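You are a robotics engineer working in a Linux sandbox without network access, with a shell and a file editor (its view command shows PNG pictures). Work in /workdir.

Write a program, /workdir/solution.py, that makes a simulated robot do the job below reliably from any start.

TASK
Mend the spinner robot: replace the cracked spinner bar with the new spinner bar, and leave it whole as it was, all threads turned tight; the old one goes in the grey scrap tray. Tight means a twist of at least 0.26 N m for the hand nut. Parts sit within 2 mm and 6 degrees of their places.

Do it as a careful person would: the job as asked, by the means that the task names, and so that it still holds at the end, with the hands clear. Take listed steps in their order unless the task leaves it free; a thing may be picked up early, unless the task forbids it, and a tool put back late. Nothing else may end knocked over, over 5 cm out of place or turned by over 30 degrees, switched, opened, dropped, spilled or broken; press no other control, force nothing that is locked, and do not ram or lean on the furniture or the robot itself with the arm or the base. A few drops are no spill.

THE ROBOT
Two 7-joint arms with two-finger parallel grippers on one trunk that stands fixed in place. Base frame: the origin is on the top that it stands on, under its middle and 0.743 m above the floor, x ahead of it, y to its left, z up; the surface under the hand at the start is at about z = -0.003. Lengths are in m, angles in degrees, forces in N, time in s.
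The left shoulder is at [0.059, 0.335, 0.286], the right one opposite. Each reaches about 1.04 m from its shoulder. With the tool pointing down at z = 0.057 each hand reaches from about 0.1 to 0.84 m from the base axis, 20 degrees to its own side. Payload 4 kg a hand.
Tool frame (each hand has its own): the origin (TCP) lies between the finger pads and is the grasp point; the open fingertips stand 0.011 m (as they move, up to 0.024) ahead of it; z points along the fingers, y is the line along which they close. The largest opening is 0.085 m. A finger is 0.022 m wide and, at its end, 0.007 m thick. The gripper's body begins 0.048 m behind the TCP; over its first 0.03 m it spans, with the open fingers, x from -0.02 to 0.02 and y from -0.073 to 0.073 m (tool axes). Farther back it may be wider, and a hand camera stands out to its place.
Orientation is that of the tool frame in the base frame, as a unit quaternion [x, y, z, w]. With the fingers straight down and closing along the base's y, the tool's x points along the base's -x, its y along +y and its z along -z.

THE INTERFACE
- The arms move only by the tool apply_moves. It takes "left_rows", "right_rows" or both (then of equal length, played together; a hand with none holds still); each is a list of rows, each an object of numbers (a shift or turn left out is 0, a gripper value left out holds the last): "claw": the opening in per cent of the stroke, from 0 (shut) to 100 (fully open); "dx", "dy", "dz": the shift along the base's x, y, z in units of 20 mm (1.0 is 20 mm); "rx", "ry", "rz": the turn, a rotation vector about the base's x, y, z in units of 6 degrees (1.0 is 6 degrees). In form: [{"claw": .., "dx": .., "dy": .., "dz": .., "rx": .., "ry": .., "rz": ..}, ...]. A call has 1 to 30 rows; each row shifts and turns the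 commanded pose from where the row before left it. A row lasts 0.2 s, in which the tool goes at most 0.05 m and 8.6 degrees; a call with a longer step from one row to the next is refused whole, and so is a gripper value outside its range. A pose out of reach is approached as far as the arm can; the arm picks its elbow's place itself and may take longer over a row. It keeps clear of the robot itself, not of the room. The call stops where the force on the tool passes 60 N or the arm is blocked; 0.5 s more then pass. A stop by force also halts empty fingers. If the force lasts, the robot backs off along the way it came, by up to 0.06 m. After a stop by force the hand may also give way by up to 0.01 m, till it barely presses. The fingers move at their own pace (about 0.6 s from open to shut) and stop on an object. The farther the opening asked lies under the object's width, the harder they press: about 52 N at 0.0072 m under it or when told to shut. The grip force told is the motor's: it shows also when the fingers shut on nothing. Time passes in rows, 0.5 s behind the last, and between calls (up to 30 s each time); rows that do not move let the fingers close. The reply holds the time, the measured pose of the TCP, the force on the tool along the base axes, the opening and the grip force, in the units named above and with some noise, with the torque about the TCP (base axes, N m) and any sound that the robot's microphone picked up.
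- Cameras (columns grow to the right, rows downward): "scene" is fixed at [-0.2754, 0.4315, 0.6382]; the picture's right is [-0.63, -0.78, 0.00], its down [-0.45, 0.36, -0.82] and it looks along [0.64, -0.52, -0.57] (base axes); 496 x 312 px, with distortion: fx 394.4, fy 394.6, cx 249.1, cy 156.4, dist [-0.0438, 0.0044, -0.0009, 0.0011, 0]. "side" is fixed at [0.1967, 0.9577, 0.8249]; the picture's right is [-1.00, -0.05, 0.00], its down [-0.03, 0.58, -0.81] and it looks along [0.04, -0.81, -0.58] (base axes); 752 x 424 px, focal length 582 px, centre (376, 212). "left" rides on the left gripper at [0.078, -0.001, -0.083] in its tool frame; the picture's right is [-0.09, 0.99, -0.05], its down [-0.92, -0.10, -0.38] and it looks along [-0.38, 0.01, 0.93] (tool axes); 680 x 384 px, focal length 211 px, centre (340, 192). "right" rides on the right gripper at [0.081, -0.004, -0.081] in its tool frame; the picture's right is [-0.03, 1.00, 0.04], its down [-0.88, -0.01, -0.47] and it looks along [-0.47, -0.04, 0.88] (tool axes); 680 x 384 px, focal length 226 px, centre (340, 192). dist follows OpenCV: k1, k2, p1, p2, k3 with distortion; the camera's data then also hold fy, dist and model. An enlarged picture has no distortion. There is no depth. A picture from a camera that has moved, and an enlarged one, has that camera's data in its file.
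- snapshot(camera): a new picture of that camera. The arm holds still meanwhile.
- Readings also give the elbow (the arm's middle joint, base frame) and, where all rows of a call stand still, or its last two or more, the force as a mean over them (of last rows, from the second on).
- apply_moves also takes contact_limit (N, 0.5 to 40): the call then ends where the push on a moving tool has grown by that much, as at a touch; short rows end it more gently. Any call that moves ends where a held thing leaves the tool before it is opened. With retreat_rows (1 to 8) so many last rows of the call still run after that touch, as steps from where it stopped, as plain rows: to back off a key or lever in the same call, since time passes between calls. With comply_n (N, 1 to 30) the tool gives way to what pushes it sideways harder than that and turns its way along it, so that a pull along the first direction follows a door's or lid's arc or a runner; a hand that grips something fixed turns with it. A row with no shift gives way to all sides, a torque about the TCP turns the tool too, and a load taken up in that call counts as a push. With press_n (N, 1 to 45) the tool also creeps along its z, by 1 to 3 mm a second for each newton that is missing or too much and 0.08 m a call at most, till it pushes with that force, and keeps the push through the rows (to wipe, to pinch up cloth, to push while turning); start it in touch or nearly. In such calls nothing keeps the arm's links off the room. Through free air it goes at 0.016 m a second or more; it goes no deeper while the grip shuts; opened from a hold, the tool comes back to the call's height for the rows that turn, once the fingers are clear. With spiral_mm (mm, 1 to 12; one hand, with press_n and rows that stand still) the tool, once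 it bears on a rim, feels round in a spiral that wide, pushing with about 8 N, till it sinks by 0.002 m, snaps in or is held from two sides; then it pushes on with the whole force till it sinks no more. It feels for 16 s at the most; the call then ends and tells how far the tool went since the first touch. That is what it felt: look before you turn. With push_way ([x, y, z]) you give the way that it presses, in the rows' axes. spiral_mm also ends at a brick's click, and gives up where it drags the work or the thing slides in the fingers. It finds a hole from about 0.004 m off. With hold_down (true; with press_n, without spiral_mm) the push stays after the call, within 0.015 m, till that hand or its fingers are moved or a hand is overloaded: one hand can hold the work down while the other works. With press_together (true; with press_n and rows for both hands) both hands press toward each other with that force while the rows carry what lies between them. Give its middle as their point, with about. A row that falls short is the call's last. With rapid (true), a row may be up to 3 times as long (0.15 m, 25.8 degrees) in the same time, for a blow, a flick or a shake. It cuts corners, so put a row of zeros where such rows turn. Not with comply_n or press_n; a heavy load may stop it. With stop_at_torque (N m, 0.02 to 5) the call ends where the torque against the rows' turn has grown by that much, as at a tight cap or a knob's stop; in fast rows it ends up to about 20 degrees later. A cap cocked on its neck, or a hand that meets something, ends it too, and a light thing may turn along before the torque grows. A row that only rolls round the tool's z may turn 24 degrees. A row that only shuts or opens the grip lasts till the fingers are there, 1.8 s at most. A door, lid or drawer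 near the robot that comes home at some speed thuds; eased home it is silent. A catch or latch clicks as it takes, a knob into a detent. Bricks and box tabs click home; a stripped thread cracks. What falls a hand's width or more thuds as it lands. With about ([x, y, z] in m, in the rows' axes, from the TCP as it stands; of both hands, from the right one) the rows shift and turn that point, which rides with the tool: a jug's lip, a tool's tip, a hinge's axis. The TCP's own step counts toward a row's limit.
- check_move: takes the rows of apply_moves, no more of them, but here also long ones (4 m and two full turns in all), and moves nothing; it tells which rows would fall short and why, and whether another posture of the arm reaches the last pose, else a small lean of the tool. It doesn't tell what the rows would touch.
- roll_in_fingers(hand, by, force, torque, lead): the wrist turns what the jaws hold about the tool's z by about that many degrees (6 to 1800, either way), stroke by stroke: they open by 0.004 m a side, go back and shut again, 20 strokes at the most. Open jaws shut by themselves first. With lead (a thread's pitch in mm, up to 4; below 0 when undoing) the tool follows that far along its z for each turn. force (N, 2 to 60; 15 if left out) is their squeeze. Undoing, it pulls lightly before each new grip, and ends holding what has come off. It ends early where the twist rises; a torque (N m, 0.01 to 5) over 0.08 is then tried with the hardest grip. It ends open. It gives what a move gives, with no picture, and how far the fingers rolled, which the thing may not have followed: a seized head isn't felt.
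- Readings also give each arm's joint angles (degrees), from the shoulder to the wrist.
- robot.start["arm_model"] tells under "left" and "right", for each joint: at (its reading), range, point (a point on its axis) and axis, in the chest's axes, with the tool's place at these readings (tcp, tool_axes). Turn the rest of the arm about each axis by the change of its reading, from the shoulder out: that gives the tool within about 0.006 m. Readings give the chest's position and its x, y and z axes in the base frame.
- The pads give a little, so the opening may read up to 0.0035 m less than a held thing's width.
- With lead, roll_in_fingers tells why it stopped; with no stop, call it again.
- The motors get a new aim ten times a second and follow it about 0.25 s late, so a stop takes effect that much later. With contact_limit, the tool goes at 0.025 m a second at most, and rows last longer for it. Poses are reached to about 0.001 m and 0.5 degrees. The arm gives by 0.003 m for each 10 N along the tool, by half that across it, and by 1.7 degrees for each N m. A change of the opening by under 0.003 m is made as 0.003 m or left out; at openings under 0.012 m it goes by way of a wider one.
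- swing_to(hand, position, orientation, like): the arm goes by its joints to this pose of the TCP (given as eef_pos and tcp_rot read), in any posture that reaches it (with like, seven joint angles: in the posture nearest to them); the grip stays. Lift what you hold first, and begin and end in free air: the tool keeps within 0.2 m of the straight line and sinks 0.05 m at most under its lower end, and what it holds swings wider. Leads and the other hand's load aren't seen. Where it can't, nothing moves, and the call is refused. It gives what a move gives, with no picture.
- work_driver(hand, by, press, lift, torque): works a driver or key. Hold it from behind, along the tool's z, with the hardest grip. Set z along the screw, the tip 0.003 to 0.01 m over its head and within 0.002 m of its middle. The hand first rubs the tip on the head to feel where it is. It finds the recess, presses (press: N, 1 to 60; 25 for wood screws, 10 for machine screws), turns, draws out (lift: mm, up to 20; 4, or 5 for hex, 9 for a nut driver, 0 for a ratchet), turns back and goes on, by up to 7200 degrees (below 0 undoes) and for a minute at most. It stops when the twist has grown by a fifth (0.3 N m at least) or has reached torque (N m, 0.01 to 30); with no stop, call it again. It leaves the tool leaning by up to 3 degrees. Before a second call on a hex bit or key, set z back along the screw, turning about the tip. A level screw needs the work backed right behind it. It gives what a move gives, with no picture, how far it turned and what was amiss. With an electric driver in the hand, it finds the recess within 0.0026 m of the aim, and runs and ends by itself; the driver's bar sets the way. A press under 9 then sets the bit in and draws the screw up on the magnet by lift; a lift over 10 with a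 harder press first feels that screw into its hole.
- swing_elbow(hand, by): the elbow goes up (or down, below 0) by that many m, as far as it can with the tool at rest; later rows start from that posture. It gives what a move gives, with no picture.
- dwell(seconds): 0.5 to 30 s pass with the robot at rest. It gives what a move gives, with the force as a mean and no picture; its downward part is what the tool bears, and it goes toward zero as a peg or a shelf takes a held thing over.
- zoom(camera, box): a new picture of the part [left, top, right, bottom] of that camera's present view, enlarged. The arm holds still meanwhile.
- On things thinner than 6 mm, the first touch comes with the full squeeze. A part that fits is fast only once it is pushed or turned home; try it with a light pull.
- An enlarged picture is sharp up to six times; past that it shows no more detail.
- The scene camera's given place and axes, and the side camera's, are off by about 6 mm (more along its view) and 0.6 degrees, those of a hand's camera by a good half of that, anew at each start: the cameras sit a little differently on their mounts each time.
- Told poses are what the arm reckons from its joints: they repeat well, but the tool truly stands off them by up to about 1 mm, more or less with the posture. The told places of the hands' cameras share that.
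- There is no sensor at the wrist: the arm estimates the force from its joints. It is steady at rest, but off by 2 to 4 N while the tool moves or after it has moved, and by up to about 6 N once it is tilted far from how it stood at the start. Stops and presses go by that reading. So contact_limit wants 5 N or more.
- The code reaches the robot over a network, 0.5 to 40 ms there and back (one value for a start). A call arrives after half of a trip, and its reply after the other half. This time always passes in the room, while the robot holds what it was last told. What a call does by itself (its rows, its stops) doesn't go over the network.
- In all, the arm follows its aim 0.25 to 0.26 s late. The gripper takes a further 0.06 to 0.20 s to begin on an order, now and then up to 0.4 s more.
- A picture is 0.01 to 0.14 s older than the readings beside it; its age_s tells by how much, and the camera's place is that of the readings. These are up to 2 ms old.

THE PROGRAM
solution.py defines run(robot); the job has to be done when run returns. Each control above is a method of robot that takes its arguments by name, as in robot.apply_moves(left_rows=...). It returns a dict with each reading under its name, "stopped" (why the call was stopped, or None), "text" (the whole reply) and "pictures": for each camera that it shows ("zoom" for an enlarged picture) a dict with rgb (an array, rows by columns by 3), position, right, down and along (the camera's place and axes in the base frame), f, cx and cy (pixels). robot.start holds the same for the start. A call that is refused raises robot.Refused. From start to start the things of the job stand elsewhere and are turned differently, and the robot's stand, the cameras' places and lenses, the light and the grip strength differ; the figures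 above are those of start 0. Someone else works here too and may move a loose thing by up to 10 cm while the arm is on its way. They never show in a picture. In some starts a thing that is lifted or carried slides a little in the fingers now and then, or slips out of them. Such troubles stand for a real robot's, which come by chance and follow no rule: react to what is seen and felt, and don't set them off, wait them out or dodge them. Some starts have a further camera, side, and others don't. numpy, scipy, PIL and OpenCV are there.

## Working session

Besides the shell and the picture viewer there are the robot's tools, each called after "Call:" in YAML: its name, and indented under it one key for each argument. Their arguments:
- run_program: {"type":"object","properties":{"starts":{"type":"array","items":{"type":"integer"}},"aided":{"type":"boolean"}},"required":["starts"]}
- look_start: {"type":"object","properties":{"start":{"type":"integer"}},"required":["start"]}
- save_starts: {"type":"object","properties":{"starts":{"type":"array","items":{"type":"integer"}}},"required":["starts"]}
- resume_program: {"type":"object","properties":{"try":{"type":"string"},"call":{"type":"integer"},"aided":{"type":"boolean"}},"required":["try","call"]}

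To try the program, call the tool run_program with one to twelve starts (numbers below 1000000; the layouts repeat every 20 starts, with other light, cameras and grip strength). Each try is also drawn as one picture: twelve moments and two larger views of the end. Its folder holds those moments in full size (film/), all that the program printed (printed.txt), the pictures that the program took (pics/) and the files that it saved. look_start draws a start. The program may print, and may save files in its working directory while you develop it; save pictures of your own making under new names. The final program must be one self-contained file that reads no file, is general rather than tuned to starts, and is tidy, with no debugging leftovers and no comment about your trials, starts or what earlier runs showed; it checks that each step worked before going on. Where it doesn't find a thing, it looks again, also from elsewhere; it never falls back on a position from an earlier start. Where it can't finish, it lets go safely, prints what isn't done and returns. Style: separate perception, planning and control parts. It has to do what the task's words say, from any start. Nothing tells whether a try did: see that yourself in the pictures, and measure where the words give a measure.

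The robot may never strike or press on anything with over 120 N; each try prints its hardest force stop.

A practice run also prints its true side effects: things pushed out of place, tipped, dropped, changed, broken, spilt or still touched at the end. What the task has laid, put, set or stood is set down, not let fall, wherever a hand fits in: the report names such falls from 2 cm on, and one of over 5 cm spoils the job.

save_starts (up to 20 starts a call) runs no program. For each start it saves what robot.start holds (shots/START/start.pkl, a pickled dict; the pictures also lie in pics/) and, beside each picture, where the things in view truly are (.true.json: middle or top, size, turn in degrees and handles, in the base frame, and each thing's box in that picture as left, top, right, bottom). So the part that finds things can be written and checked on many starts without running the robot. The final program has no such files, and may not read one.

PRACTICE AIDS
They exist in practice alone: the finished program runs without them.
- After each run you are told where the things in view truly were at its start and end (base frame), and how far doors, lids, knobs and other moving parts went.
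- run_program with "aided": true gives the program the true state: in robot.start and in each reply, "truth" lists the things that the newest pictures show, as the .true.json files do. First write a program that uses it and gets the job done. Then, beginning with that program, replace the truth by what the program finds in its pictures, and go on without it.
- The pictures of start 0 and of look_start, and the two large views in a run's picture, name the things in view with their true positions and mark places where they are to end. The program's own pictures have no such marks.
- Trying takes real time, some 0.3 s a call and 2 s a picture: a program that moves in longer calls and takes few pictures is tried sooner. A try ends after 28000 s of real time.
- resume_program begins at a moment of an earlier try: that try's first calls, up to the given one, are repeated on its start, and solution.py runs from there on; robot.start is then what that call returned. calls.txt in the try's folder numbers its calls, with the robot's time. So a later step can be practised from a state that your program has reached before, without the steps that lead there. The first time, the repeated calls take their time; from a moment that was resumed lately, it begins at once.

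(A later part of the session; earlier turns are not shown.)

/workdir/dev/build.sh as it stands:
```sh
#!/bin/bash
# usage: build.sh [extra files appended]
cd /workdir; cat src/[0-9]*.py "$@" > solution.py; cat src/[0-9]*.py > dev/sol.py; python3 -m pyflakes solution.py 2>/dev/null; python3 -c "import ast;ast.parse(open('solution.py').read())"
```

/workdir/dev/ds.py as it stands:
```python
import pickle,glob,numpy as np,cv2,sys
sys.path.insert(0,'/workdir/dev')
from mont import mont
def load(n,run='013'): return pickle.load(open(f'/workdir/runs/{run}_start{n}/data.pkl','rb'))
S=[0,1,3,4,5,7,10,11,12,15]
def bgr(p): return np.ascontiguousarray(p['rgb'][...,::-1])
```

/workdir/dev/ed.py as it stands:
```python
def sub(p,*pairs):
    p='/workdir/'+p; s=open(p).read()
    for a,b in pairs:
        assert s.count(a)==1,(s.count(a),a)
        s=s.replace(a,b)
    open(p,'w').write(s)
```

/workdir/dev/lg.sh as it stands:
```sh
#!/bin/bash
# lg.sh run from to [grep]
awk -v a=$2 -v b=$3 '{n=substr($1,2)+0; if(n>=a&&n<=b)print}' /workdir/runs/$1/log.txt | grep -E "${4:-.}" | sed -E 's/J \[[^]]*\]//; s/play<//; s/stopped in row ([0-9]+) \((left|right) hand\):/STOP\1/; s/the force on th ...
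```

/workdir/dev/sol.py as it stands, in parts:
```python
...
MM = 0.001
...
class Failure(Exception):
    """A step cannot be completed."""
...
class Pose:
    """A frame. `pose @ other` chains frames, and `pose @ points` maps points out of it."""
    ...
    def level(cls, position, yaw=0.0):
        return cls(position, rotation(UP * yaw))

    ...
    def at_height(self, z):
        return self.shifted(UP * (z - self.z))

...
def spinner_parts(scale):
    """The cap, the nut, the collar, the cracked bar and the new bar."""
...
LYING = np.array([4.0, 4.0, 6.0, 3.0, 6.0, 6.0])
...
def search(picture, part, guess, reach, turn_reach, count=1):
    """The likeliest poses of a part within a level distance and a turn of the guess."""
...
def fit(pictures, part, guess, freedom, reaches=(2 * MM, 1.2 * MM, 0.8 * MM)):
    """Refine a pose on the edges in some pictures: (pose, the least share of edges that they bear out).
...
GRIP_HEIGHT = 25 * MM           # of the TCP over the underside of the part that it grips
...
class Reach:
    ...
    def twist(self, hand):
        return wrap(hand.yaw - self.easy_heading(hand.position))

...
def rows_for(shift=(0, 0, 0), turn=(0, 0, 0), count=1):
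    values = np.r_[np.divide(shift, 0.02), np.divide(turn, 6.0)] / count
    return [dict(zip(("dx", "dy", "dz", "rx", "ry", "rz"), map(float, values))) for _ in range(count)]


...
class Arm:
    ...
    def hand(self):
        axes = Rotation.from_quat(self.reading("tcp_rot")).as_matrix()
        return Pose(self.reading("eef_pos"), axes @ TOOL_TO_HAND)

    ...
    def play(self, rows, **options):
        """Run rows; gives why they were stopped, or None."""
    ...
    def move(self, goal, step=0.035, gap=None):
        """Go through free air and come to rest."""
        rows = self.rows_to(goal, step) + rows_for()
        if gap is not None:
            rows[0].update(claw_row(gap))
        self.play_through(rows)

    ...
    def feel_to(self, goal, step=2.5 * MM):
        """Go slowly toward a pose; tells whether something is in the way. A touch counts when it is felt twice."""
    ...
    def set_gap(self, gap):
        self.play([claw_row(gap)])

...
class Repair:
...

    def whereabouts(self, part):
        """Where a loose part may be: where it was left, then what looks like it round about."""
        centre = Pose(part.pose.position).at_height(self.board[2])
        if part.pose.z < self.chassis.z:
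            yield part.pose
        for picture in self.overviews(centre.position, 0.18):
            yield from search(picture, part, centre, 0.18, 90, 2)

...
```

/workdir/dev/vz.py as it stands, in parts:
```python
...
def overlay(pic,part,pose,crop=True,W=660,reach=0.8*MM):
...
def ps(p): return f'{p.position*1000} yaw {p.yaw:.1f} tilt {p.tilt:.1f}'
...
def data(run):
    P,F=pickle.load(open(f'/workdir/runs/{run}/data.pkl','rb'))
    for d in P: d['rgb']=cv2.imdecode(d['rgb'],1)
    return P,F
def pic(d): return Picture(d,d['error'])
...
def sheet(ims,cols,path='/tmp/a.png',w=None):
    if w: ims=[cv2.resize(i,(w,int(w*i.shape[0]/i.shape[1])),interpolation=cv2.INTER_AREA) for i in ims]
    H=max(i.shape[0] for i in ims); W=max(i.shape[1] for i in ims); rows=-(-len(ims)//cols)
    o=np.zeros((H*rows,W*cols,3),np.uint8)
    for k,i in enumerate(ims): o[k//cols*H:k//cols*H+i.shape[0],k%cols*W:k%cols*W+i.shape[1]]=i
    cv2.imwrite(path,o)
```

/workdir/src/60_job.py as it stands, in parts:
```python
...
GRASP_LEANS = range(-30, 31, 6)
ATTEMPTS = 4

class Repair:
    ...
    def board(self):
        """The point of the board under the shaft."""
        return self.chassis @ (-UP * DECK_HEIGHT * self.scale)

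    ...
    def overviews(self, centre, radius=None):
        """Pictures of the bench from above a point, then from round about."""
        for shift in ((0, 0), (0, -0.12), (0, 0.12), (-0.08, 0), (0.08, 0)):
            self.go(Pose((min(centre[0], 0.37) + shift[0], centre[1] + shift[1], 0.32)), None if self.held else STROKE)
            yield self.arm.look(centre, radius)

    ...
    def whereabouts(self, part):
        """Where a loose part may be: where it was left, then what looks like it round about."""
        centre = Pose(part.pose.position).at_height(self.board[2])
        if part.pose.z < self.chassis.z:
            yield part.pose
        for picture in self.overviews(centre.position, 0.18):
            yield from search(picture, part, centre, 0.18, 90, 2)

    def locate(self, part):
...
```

Call:
run_program:
  starts: [0,3,4,6,7,13,14]
  aided: true

```text
start 0: the program ran to its end; ended at 401 s after 256 calls; force stops 0; side effects: none; picture: runs/032_start0/film.png
truly, at the start (base frame, m): spinner robot middle [0.357, 0.003, 0.055], turned -48.0 degrees; new spinner bar middle [0.223, 0.175, 0.011], turned -124.0 degrees; clamp collar middle [0.361, 0.006, 0.073], turned -48.0 degrees; hand nut middle [0.361, 0.006, 0.086], turned -48.0 degrees; shaft cap middle [0.361, 0.006, 0.104], turned -48.0 degrees; cracked spinner bar middle [0.361, 0.006, 0.063], turned -48.0 degrees; grey scrap tray top [0.362, -0.211, 0.009], turned 73.0 degrees; scrap tray middle [0.362, -0.211, 0.018], turned 73.0 degrees; spinner robot leaflet middle [0.614, -0.001, 0.129], turned -88.0 degrees; spinner work board middle [0.345, -0.017, 0.001], turned -95.0 degrees; grease tin middle [0.637, -0.481, 0.014], turned -69.0 degrees
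truly, at the end (base frame, m): 
DROP [-2.1 -3.3 15.8]
Trying to put the cracked bar in the scrap tray: dropped.

start 3: the program ran to its end; ended at 606 s after 361 calls; force stops 0; side effects: none; picture: runs/032_start3/film.png
truly, at the start (base frame, m): spinner robot middle [0.308, -0.055, 0.058], turned -69.0 degrees; new spinner bar middle [0.291, 0.209, 0.016], turned -3.0 degrees; clamp collar middle [0.313, -0.053, 0.077], turned -69.0 degrees; hand nut middle [0.313, -0.053, 0.09], turned -69.0 degrees; shaft cap middle [0.313, -0.053, 0.109], turned -69.0 degrees; cracked spinner bar middle [0.313, -0.053, 0.067], turned -69.0 degrees; grey scrap tray top [0.368, -0.281, 0.012], turned -96.0 degrees; scrap tray middle [0.368, -0.281, 0.022], turned -96.0 degrees; spinner robot leaflet middle [0.585, -0.099, 0.132], turned -93.0 degrees; grease tin middle [0.57, -0.551, 0.018], turned -131.0 degrees; spinner work board middle [0.311, -0.062, 0.004], turned -92.0 degrees
truly, at the end (base frame, m): spinner robot middle [0.309, -0.056, 0.058], turned -69.0 degrees; new spinner bar middle [0.291, 0.209, 0.016], turned -3.0 degrees; clamp collar middle [0.335, 0.089, 0.014], turned -67.0 degrees; hand nut middle [0.251, 0.065, 0.016], turned 180.0 degrees; shaft cap middle [0.407, 0.015, 0.017], turned 117.0 degrees; cracked spinner bar middle [0.27, -0.076, 0.051], turned -55.0 degrees; grey scrap tray top [0.368, -0.281, 0.012], turned -96.0 degrees; spinner work board middle [0.311, -0.062, 0.004], turned -92.0 degrees; spinner robot leaflet middle [0.585, -0.099, 0.132], turned -93.0 degrees; scrap tray middle [0.368, -0.281, 0.022], turned -96.0 degrees; grease tin middle [0.57, -0.551, 0.018], turned -131.0 degrees; battery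 charger middle [0.496, -0.735, 0.017], turned -96.0 degrees
DROP [-3.8  1.1 16.9]
Trying to put the cracked bar in the scrap tray: dropped.
Trying to put the cracked bar in the scrap tray: the cracked bar is not to be found.
Trying to put the cracked bar in the scrap tray: the cracked bar is not to be found.
Trying to put the cracked bar in the scrap tray: the cracked bar is not to be found.
Not done: put the cracked bar in the scrap tray; stop; put the collar back; put the hand nut back; turn the hand nut tight; see that the hand nut is down; push the cap home.

start 4: the program ran to its end; ended at 514 s after 332 calls; force stops 0; side effects: none; picture: runs/032_start4/film.png
truly, at the start (base frame, m): spinner robot middle [0.348, -0.047, 0.051], turned -117.0 degrees; new spinner bar middle [0.337, 0.209, 0.008], turned 145.0 degrees; clamp collar middle [0.353, -0.049, 0.07], turned -117.0 degrees; hand nut middle [0.353, -0.049, 0.083], turned -117.0 degrees; shaft cap middle [0.353, -0.049, 0.102], turned -117.0 degrees; cracked spinner bar middle [0.353, -0.049, 0.06], turned -117.0 degrees; grey scrap tray top [0.387, -0.245, 0.004], turned 97.0 degrees; scrap tray middle [0.387, -0.245, 0.013], turned 97.0 degrees; spinner robot leaflet middle [0.627, -0.116, 0.124], turned -89.0 degrees; spinner work board middle [0.337, -0.043, -0.005], turned -94.0 degrees; grease tin middle [0.684, -0.557, 0.009], turned -122.0 degrees
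truly, at the end (base frame, m): spinner robot middle [0.349, -0.048, 0.051], turned -117.0 degrees; new spinner bar middle [0.337, 0.208, 0.008], turned 145.0 degrees; clamp collar middle [0.256, -0.147, 0.006], turned -142.0 degrees; hand nut middle [0.255, 0.044, 0.007], turned -1.0 degrees; shaft cap middle [0.423, 0.068, 0.009], turned -29.0 degrees; cracked spinner bar middle [0.389, -0.244, 0.012], turned -83.0 degrees; grey scrap tray top [0.387, -0.246, 0.004], turned 97.0 degrees; spinner work board middle [0.338, -0.043, -0.005], turned -94.0 degrees; spinner robot leaflet middle [0.627, -0.116, 0.124], turned -89.0 degrees; scrap tray middle [0.387, -0.246, 0.013], turned 97.0 degrees; battery charger middle [0.631, -0.733, 0.027], turned -53.0 degrees; grease tin middle [0.684, -0.557, 0.009], turned -122.0 degrees
Trying to lift off the collar: the left arm was stopped: stopped in row 6 (left hand): the held thing left the tool; the commanded pose is now the measured one.
DROP [ 1.2 -2.9 -9.1]
Trying to put the cracked bar in the scrap tray: dropped.
Trying to put the cracked bar in the scrap tray: the cracked bar is not to be found.

start 6: the program ran to its end; ended at 419 s after 268 calls; force stops 0; side effects: none; picture: runs/032_start6/film.png
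truly, at the start (base frame, m): spinner robot middle [0.29, -0.096, 0.057], turned -78.0 degrees; new spinner bar middle [0.21, 0.114, 0.015], turned -163.0 degrees; clamp collar middle [0.295, -0.095, 0.076], turned -78.0 degrees; hand nut middle [0.295, -0.095, 0.089], turned -78.0 degrees; shaft cap middle [0.295, -0.095, 0.108], turned -78.0 degrees; cracked spinner bar middle [0.295, -0.095, 0.066], turned -78.0 degrees; grey scrap tray top [0.382, -0.279, 0.011], turned -83.0 degrees; grease tin middle [0.647, -0.503, 0.016], turned 72.0 degrees; scrap tray middle [0.382, -0.279, 0.02], turned -83.0 degrees; spinner robot leaflet middle [0.598, -0.149, 0.131], turned -86.0 degrees; battery charger middle [0.621, -0.675, 0.016], turned -46.0 degrees; spinner work board middle [0.305, -0.08, 0.002], turned -88.0 degrees
truly, at the end (base frame, m): spinner robot middle [0.29, -0.096, 0.057], turned -78.0 degrees; new spinner bar middle [0.21, 0.114, 0.015], turned -163.0 degrees; clamp collar middle [0.27, -0.229, 0.013], turned -69.0 degrees; hand nut middle [0.389, 0.01, 0.014], turned 121.0 degrees; shaft cap middle [0.257, 0.033, 0.016], turned 0.0 degrees; cracked spinner bar middle [0.384, -0.274, 0.019], turned -83.0 degrees; grey scrap tray top [0.382, -0.278, 0.011], turned -83.0 degrees; spinner work board middle [0.305, -0.079, 0.002], turned -88.0 degrees; spinner robot leaflet middle [0.598, -0.149, 0.131], turned -86.0 degrees; scrap tray middle [0.382, -0.278, 0.02], turned -83.0 degrees; battery charger middle [0.621, -0.675, 0.016], turned -46.0 degrees; grease tin middle [0.647, -0.503, 0.016], turned 72.0 degrees
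DROP [ 2.6 -0.3 13. ]
Trying to put the cracked bar in the scrap tray: dropped.

start 7: the program ran to its end; ended at 532 s after 338 calls; force stops 0; side effects: spinner worn was dropped, not set down; picture: runs/032_start7/film.png
truly, at the start (base frame, m): spinner robot middle [0.355, 0.142, 0.057], turned -92.0 degrees; new spinner bar middle [0.364, 0.377, 0.015], turned 178.0 degrees; clamp collar middle [0.36, 0.141, 0.075], turned -92.0 degrees; hand nut middle [0.36, 0.141, 0.088], turned -92.0 degrees; shaft cap middle [0.36, 0.141, 0.106], turned -92.0 degrees; cracked spinner bar middle [0.36, 0.141, 0.065], turned -92.0 degrees; grey scrap tray top [0.352, -0.11, 0.012], turned 83.0 degrees; spinner robot leaflet middle [0.6, 0.025, 0.131], turned -89.0 degrees; scrap tray middle [0.352, -0.11, 0.021], turned 83.0 degrees; spinner work board middle [0.32, 0.114, 0.003], turned -97.0 degrees; insulating tape roll middle [0.673, 0.486, 0.008], turned -43.0 degrees
truly, at the end (base frame, m): spinner robot middle [0.356, 0.144, 0.057], turned -90.0 degrees; new spinner bar middle [0.364, 0.377, 0.015], turned 178.0 degrees; clamp collar middle [0.25, -0.017, 0.013], turned -31.0 degrees; hand nut middle [0.226, 0.066, 0.015], turned 60.0 degrees; shaft cap middle [0.396, 0.27, 0.016], turned -150.0 degrees; cracked spinner bar middle [0.322, 0.152, 0.052], turned -98.0 degrees; grey scrap tray top [0.353, -0.11, 0.012], turned 83.0 degrees; spinner work board middle [0.321, 0.114, 0.003], turned -97.0 degrees; scrap tray middle [0.353, -0.11, 0.021], turned 83.0 degrees; spinner robot leaflet middle [0.6, 0.025, 0.131], turned -89.0 degrees; grease tin middle [0.619, -0.442, 0.016], turned -77.0 degrees; battery charger middle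 [0.549, -0.561, 0.017], turned -105.0 degrees
DROP [-1.3 -2.3  5.6]
Trying to put the cracked bar in the scrap tray: dropped.
Trying to put the cracked bar in the scrap tray: the cracked bar is not to be found.
Trying to put the cracked bar in the scrap tray: the cracked bar is not to be found.
Trying to put the cracked bar in the scrap tray: the cracked bar is not to be found.
Not done: put the cracked bar in the scrap tray; stop; put the collar back; put the hand nut back; turn the hand nut tight; see that the hand nut is down; push the cap home.

start 13: the program ran to its end; ended at 458 s after 297 calls; force stops 0; side effects: none; picture: runs/032_start13/film.png
truly, at the start (base frame, m): spinner robot middle [0.355, 0.003, 0.051], turned -76.0 degrees; new spinner bar middle [0.204, 0.235, 0.008], turned 80.0 degrees; clamp collar middle [0.36, 0.004, 0.07], turned -76.0 degrees; hand nut middle [0.36, 0.004, 0.083], turned -76.0 degrees; shaft cap middle [0.36, 0.004, 0.101], turned -76.0 degrees; cracked spinner bar middle [0.36, 0.004, 0.06], turned -76.0 degrees; grey scrap tray top [0.378, -0.24, 0.004], turned 90.0 degrees; spinner robot leaflet middle [0.549, -0.111, 0.124], turned -92.0 degrees; scrap tray middle [0.378, -0.24, 0.014], turned 90.0 degrees; spinner work board middle [0.316, -0.045, -0.004], turned -92.0 degrees; insulating tape roll middle [0.615, 0.427, 0.0], turned -46.0 degrees; masking tape roll middle [0.563, 0.536, 0.002], turned -141.0 degrees
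truly, at the end (base frame, m): spinner robot middle [0.355, 0.003, 0.051], turned -76.0 degrees; new spinner bar middle [0.205, 0.234, 0.008], turned 80.0 degrees; clamp collar middle [0.261, -0.118, 0.006], turned -121.0 degrees; hand nut middle [0.358, 0.147, 0.008], turned -179.0 degrees; shaft cap middle [0.238, -0.045, 0.009], turned -60.0 degrees; cracked spinner bar middle [0.481, 0.03, -0.001], turned -94.0 degrees; grey scrap tray top [0.378, -0.24, 0.004], turned 90.0 degrees; spinner robot leaflet middle [0.584, -0.119, 0.124], turned -99.0 degrees; spinner work board middle [0.317, -0.045, -0.004], turned -92.0 degrees; scrap tray middle [0.378, -0.24, 0.014], turned 90.0 degrees; grease tin middle [0.615, -0.501, 0.009], turned -103.0 degrees; battery charger middle [0.535, -0.649, 0.01], turned -115.0 degrees
Trying to put the cracked bar in the scrap tray: the left arm was stopped: stopped in row 4 (left hand): the held thing left the tool; the commanded pose is now the measured one.
DROP [ 1.4  1.1 -5.1]
Trying to put the cracked bar in the scrap tray: dropped.
Trying to put the cracked bar in the scrap tray: the left arm was stopped: stopped in row 4 (left hand): the held thing left the tool; the commanded pose is now the measured one.
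Trying to put the cracked bar in the scrap tray: the fingers did not close on the cracked bar.
Not done: put the cracked bar in the scrap tray; stop; put the collar back; put the hand nut back; turn the hand nut tight; see that the hand nut is down; push the cap home.

start 14: the program ran to its end; ended at 407 s after 255 calls; force stops 0; side effects: none; picture: runs/032_start14/film.png
truly, at the start (base frame, m): spinner robot middle [0.299, -0.013, 0.046], turned -82.0 degrees; new spinner bar middle [0.322, 0.226, 0.006], turned 29.0 degrees; clamp collar middle [0.303, -0.012, 0.064], turned -82.0 degrees; hand nut middle [0.303, -0.012, 0.077], turned -82.0 degrees; shaft cap middle [0.303, -0.012, 0.095], turned -82.0 degrees; cracked spinner bar middle [0.303, -0.012, 0.055], turned -82.0 degrees; grey scrap tray top [0.362, -0.205, 0.002], turned 108.0 degrees; spinner robot leaflet middle [0.596, 0.012, 0.123], turned -94.0 degrees; scrap tray middle [0.362, -0.205, 0.011], turned 108.0 degrees; spinner work board middle [0.326, -0.004, -0.006], turned -91.0 degrees; grease tin middle [0.615, -0.557, 0.007], turned -37.0 degrees
truly, at the end (base frame, m): spinner robot middle [0.298, -0.014, 0.046], turned -82.0 degrees; new spinner bar middle [0.322, 0.226, 0.006], turned 29.0 degrees; clamp collar middle [0.386, 0.118, 0.004], turned -61.0 degrees; hand nut middle [0.302, 0.118, 0.006], turned -179.0 degrees; shaft cap middle [0.41, 0.046, 0.007], turned 90.0 degrees; cracked spinner bar middle [0.365, -0.203, 0.01], turned -72.0 degrees; grey scrap tray top [0.362, -0.205, 0.002], turned 108.0 degrees; spinner work board middle [0.326, -0.005, -0.006], turned -91.0 degrees; spinner robot leaflet middle [0.596, 0.012, 0.123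], turned -94.0 degrees; scrap tray middle [0.362, -0.205, 0.011], turned 108.0 degrees; battery charger middle [0.539, -0.649, 0.009], turned -144.0 degrees; grease tin middle [0.615, -0.557, 0.007], turned -37.0 degrees
DROP [-2.6  0.4 15.8]
Trying to put the cracked bar in the scrap tray: dropped.
```

```bash
cd /workdir; dev/build.sh; python3 - <<'E'
import sys; sys.path.insert(0,'dev')
from vz import *
ims=[]
for s in (3,7,4,13):
    P,F=data(f'032_start{s}'); W=[d for d in P if 'whereabouts' in d['who']]; im=W[0]['rgb'][...,::-1].copy(); cv2.putText(im,str(s),(5,25),0,0.9,(0,0,255),2); ims.append(im)
    if s in (3,7):
        for d in W[:3]:
            part=spinner_parts(d['scale'])[3]; ch=Pose(*d['chassis']); p=pic(d)
            for f in search(p,part,Pose(ch.position),0.09,90):
                pose,sup=fit([p],part,f,LYING); print(s,ps(pose),sup)
sheet(ims,2,w=640)
E
W=150 dev/lg.sh 032_start4 235 332 'fit measure|EXC|grip<' | head -40; W=170 dev/lg.sh 032_start13 215 300 'EXC|grip<|reach_round|fetch \[|measure<locate' | head -50
```

```text
3 [270.52 -76.38  47.19] yaw -56.1 tilt 3.7 0.7797537619699042
3 [271.46 -76.7   47.54] yaw -55.2 tilt 3.5 0.7934336525307798
3 [269.92 -78.54  43.66] yaw -53.7 tilt 3.2 0.7660738714090288
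7 [320.95 151.88  47.1 ] yaw 81.0 tilt 1.0 0.674874601003192
7 [320.96 152.12  47.45] yaw 81.1 tilt 0.8 0.6429548563611491
7 [321.74 151.3   48.7 ] yaw 82.1 tilt 3.2 0.729594163246694
[238 t376] EXC scrap_old_bar Failure('dropped')
[249 t392] fit measure<locate<fetch<scrap_old_bar cracked bar [ 487.5 -120.3 -0.7] y76.8 l[-0.6 0.1] sup 0.61
[252 t395] fit measure<locate<fetch<scrap_old_bar cracked bar [ 487. -120.3 -0.7] y76.8 l[-0.7 1.6] sup 0.49
[255 t398] fit measure<locate<fetch<scrap_old_bar cracked bar [393.1 -75.5 -4.2] y63.4 l[ 2.6 -1. ] sup 0.38
[260 t410] fit measure<locate<fetch<scrap_old_bar cracked bar [ 486.8 -119.6 -6.4] y75.9 l[-0.5 4.7] sup 0.78
[263 t412] fit measure<locate<fetch<scrap_old_bar cracked bar [ 487.1 -119.5 -6.6] y75.9 l[0.1 3. ] sup 0.47
[266 t416] fit measure<locate<fetch<scrap_old_bar cracked bar [453.9 35.8 1.3] y85.5 l[-0.7 -0.8] sup 0.36
[270 t426] fit measure<locate<fetch<scrap_old_bar cracked bar [ 487.6 -119.8 -0.2] y76.8 l[ 0.9 -0.1] sup 0.65
[273 t429] fit measure<locate<fetch<scrap_old_bar cracked bar [ 487.1 -119.7 -0.8] y76.9 l[1.5 0.8] sup 0.40
[276 t432] fit measure<locate<fetch<scrap_old_bar cracked bar [376.9 -66.2 -4.5] y62.9 l[ 3.7 -2.1] sup 0.41
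[280 t442] fit measure<locate<fetch<scrap_old_bar cracked bar [ 487.4 -120.1 -1.6] y76.4 l[-0.2 1. ] sup 0.64
[283 t444] fit measure<locate<fetch<scrap_old_bar cracked bar [ 487.1 -120. -1.5] y76.3 l[0.3 2.1] sup 0.46
[287 t448] fit measure<locate<fetch<scrap_old_bar cracked bar [ 487.3 -118.8 -7.2] y76.1 l[5. 3.1] sup 0.76
[290 t451] fit measure<locate<fetch<scrap_old_bar cracked bar [ 486.6 -119.3 -7.1] y76.0 l[2.5 6.5] sup 0.44
[295 t462] fit measure<locate<fetch<scrap_old_bar cracked bar [ 487.1 -119.8 -0.7] y76.6 l[2.2 1.3] sup 0.62
[298 t465] fit measure<locate<fetch<scrap_old_bar cracked bar [ 486.4 -118.9 -1.9] y77.2 l[4.1 4.1] sup 0.50
[301 t468] fit measure<locate<fetch<scrap_old_bar cracked bar [458.5 87.4 -1.9] y85.4 l[-1.5 -0.7] sup 0.35
[301 t468] EXC scrap_old_bar Failure('the cracked bar is not to be found')
[306 t472] fit measure<locate<fetch<scrap_old_bar cracked bar [457.5 78.5 2.9] y85.5 l[-0.9 -1.2] sup 0.33
[310 t482] fit measure<locate<fetch<scrap_old_bar cracked bar [ 487. -119.8 0.3] y76.9 l[1.6 0.8] sup 0.63
[313 t484] fit measure<locate<fetch<scrap_old_bar cracked bar [ 486.3 -119.1 -1.7] y77.1 l[4.1 3.9] sup 0.50
[317 t490] l grip<fetch<scrap_old_bar [ 489.2 -118.1 25.2] y-102.9 l[-2. 5.3] F [-0.5, -0.8, 1.8] Tz 0.03 gap 0.032 
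[227 t369] l play_through<move<reach_round [360.4 4.5 93.7] y-75.9 l[0. 0.] F [0.4, 0.8, -0.8] Tz -0.02 gap 0.0482 
[228 t371] l feel_to<reach_round<grip_on_shaft [361.5 3.8 80.8] y-76.4 l[0.2 0. ] F [0.9, 0.5, 0.3] Tz -0.19 gap 0.0482 
[229 t372] l play_through<move<reach_round [360.3 4. 76.7] y-76.4 l[0.1 0.1] F [0.6, 0.3, -0.3] Tz 0.12 gap 0.0482 
[230 t374] l grip<grip_on_shaft<fetch [360.3 4. 76.9] y-76.0 l[-0.1 -0.2] F [0.8, -0.5, -0.5] Tz 0.02 gap 0.0317 
[233 t376] EXC scrap_old_bar Failure('the left arm was stopped: STOP4 the held thing left the tool; the commanded pose is now the measured one')
[246 t388] l play_through<move<reach_round [360.6 4.8 93.9] y-76.6 l[-0.3 0.1] F [0.0, 1.9, -0.3] Tz -0.07 gap 0.0482 
[247 t389] l feel_to<reach_round<grip_on_shaft [361. 3.8 79.9] y-76.1 l[-0.1 -0.3] F [0.7, 0.9, 1.1] Tz 0.0 gap 0.0482 
[248 t390] l play_through<move<reach_round [361.2 3.5 76.5] y-76.6 l[-0.2 0.1] F [0.7, 0.2, 0.9] Tz 0.06 gap 0.0482 
[249 t392] l grip<grip_on_shaft<fetch [361.1 3.4 76.5] y-76.6 l[-0.3 0.1] F [0.3, 0.3, 1.0] Tz 0.06 gap 0.0317 
[256 t399] l set_gap<draw_off_shaft<fetch [362.6 5. 140. ] y-76.6 l[-0.7 -0.2] F [0.2, -0.4, 1.2] Tz -0.21 gap 0.0364 
[258 t402] l set_gap<draw_off_shaft<fetch [362.5 5. 139.9] y-76.6 l[-0.7 -0.2] F [0.2, -0.3, 1.2] Tz -0.2 gap 0.0 
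[258 t402] EXC scrap_old_bar Failure('dropped')
[269 t417] fit measure<locate<fetch<scrap_old_bar cracked bar [478.7 33.8 -3.3] y78.9 l[ 1.2 -0.6] sup 0.62
[272 t420] fit measure<locate<fetch<scrap_old_bar cracked bar [478.8 34.8 -8.6] y79.3 l[ 4.4 -0.7] sup 0.60
[273 t421] l play_through<move<reach_round [479.3 35.4 34.2] y-100.7 l[-1.3 -0.2] F [0.4, 0.9, 0.3] Tz -0.06 gap 0.0482 
[274 t423] l feel_to<reach_round<fetch [478.7 35.1 21.7] y-100.7 l[-1.6 0.3] F [0.6, -0.1, 0.8] Tz -0.03 gap 0.0482 
[275 t424] l play_through<move<reach_round [478.8 35.4 18. ] y-100.7 l[-1.5 1. ] F [-1.6, 0.9, 2.2] Tz -0.07 gap 0.0479 
[276 t426] l grip<fetch<scrap_old_bar [479.2 35.9 17.9] y-100.7 l[-1.5 1. ] F [0.3, 0.8, 0.2] Tz 0.07 gap 0.0317 
[277 t427] l play_through<move<fetch [479.7 35.2 37.7] y-100.7 l[-1.5 1. ] F [1.7, 0.3, -1.3] Tz 0.11 gap 0.0317 
[278 t428] EXC scrap_old_bar Failure('the left arm was stopped: STOP4 the held thing left the tool; the commanded pose is now the measured one')
[285 t441] fit measure<locate<fetch<scrap_old_bar cracked bar [459.9 33.7 -3.6] y86.7 l[ 3.8 -0.7] sup 0.64
[288 t444] fit measure<locate<fetch<scrap_old_bar cracked bar [460.3 34.1 -6.2] y86.6 l[ 5.1 -1.6] sup 0.51
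[289 t445] l play_through<move<reach_round [459.4 34.7 36.7] y-93.4 l[-1. -0.9] F [0.7, 0.6, 0.4] Tz -0.04 gap 0.0482 
[290 t446] l feel_to<reach_round<fetch [459.8 34.3 23.3] y-93.9 l[-0.8 -1.4] F [0.9, 0.5, 1.2] Tz -0.15 gap 0.0482 
[291 t448] l play_through<move<reach_round [460.3 34.4 22. ] y-93.4 l[-0.8 -1.3] F [1.4, 1.1, 4.4] Tz -0.04 gap 0.0482 
[292 t450] l grip<fetch<scrap_old_bar [462.1 32.7 26.9] y-93.0 l[-0.9 -1.9] F [0.8, 0.3, 0.3] Tz -0.23 gap 0.0 STOP2 the held thing left the tool; the commanded pose is n
[292 t450] EXC scrap_old_bar Failure('the fingers did not close on the cracked bar')
```

View /tmp/a.png

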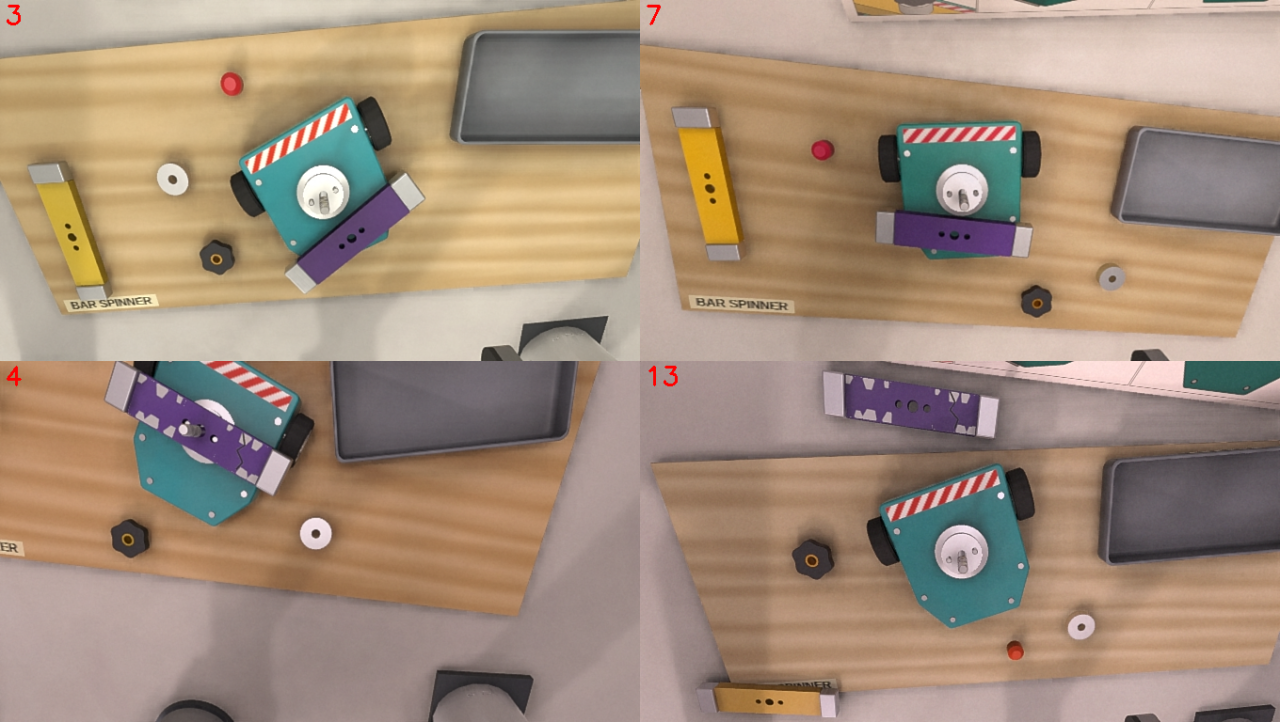

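```bash
cd /workdir; python3 - <<'E'
import sys; sys.path.insert(0,'dev')
from vz import *
ims=[]
for run,ns in (('032_start4',(249,252,260,263)),('032_start13',(269,272))):
    P,F=data(run)
    for f in F:
        d=P[f['pics'][-1]]
        if d['n'] in ns:
            part=spinner_parts(d['scale'])[3]
            ims.append(overlay(pic(d),part,Pose(*f['pose']),W=900)[:,300:600])
sheet(ims,6)
E
grep -h 'fit measure<locate' runs/02[2-9]*/log.txt runs/030*/log.txt | awk '{print $5, $NF}' | sort | awk '{n[$1]++; if(n[$1]<=22) a[$1]=a[$1]" "$2} END{for(k in a) print k, n[k], a[k]}'
```

```text
cap 103  0.00 0.37 0.41 0.64 0.66 0.77 0.86 0.86 0.86 0.87 0.87 0.87 0.88 0.88 0.89 0.91 0.91 0.92 0.92 0.92 0.92 0.93
nut 96  0.88 0.93 0.93 0.94 0.94 0.95 0.95 0.95 0.95 0.95 0.95 0.96 0.96 0.96 0.96 0.96 0.96 0.96 0.96 0.96 0.97 0.97
new 112  0.22 0.24 0.55 0.66 0.67 0.67 0.70 0.71 0.72 0.73 0.73 0.73 0.73 0.74 0.74 0.75 0.75 0.75 0.76 0.76 0.76 0.76
collar 113  0.40 0.48 0.57 0.62 0.69 0.74 0.91 0.91 0.92 0.92 0.93 0.94 0.94 0.95 0.95 0.95 0.95 0.95 0.97 0.97 0.97 0.98
```

View /tmp/a.png

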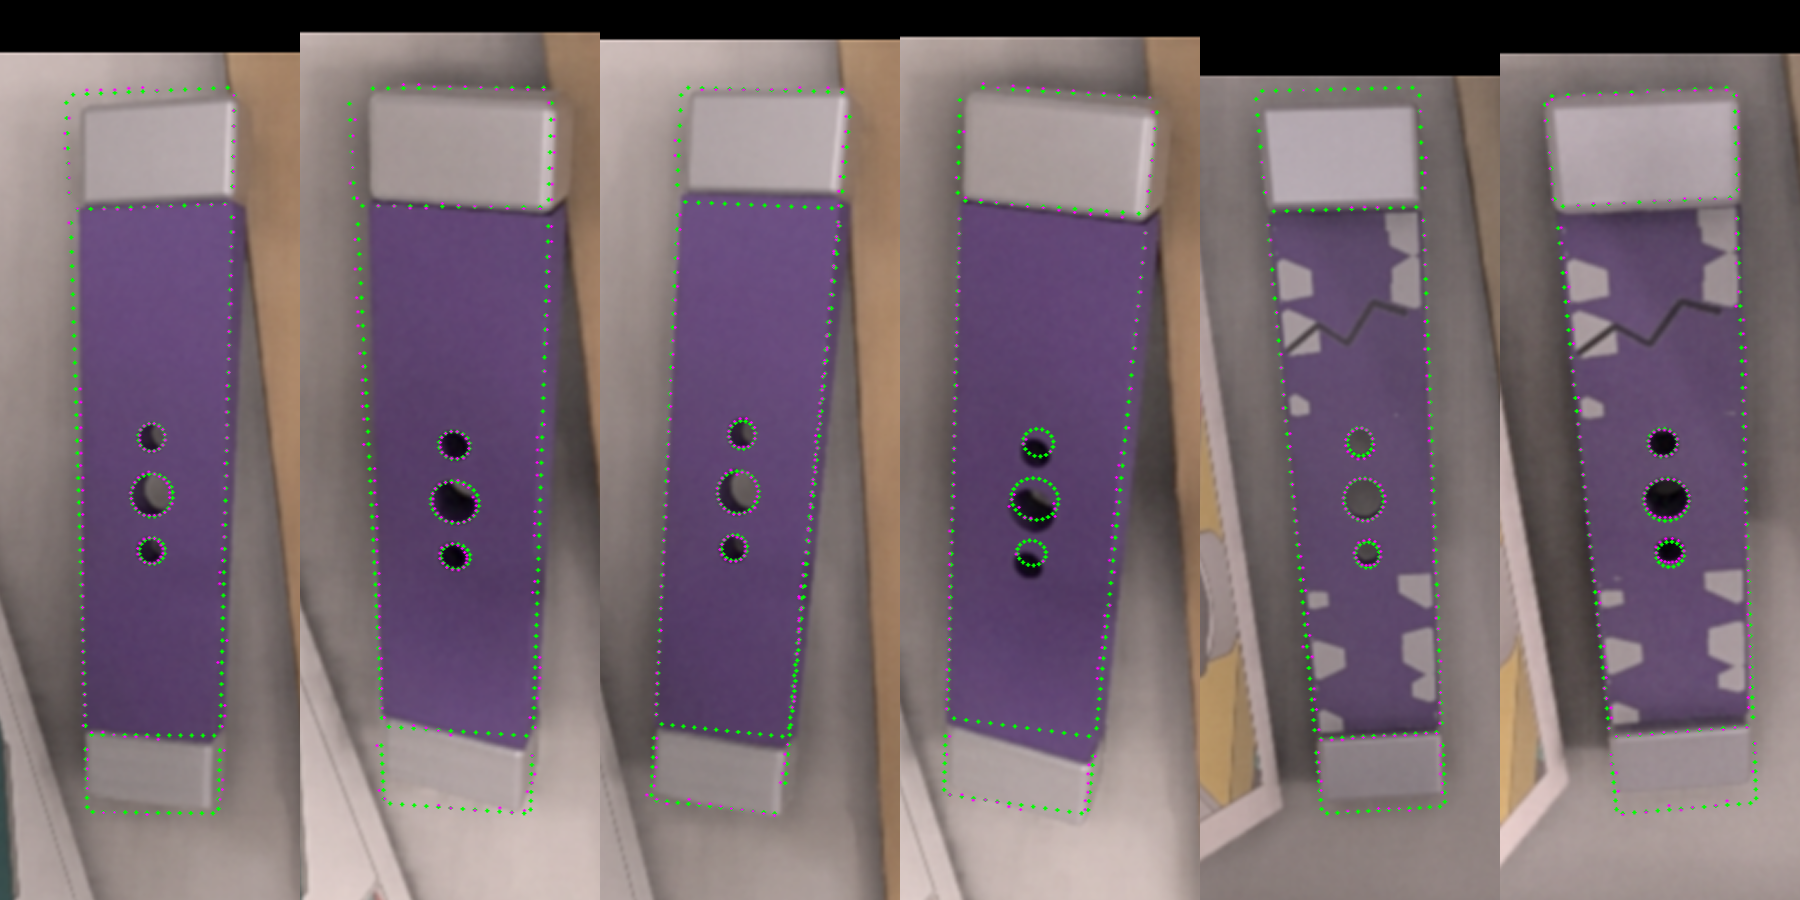

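```bash
cd /workdir; python3 - <<'E'
import sys; sys.path.insert(0,'dev')
from ed import sub
sub('src/60_job.py',('''        """Where a loose part may be: where it was left, then what looks like it round about."""
        centre = Pose(part.pose.position).at_height(self.board[2])
        if part.pose.z < self.chassis.z:
            yield part.pose
        for picture in self.overviews(centre.position, 0.18):
            yield from search(picture, part, centre, 0.18, 90, 2)
''','''        """Where a loose part may be: where it was left, then what looks like it round about or on the deck."""
        below = Pose(part.pose.position).at_height(self.board[2])
        if part.pose.z < self.chassis.z:
            yield part.pose
        for centre, reach in ((below, 0.18), (self.chassis, 0.07)):
            for picture in self.overviews(centre.position, 0.18):
                yield from search(picture, part, centre, reach, 90, 2)
'''),('ATTEMPTS = 4','ATTEMPTS = 6'))
E
cat > dev/x8.py <<'E'


class _Stop(Exception): pass
_KEYS={0: 0.185, 2: 0.222, 3: 0.071, 5: 0.214, 7: 0.349, 8: 0.197}
_PLAN={0:('cap',10,-45),2:('nut',-10,-45),3:('collar',15,-42),5:('collar',-30,38),7:('cracked bar',0,-42),8:('cracked bar',5,-52)}
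_run2=run
def run(robot):
    k=min(_KEYS,key=lambda k:abs(_KEYS[k]-robot.start['left_eef_pos'][1])); name,x,y=_PLAN[k]; todo=[1]
    d=Repair.draw_off_shaft
    def draw_off_shaft(s):
        d(s)
        if s.held.name==name and todo:
            todo.pop(); a=s.arm; print('DROP',_PLAN[k])
            h=Pose.level(s.chassis@(x*MM,y*MM,0),a.hand.yaw if 'bar' in name else s.chassis.yaw+90*(1 if abs(a.reach.twist(Pose.level(a.hand.position,s.chassis.yaw+90)))<90 else -1))
            a.move(h.at_height(a.hand.z)); a.feel_to(h.at_height(s.chassis.z+GRIP_HEIGHT+0.012))
            a.set_gap(a.gap+0.005); a.play(rows_for(count=6)); a.move(a.hand.at_height(s.safe_z)); a.set_gap(0); raise Failure('dropped')
    def fit_new_bar(s):
        """stop"""
        raise _Stop
    Repair.draw_off_shaft,Repair.fit_new_bar=draw_off_shaft,fit_new_bar
    with suppress(_Stop): _run2(robot)
E
dev/build.sh dev/hook.py dev/x8.py
```

```text
(no output)
```

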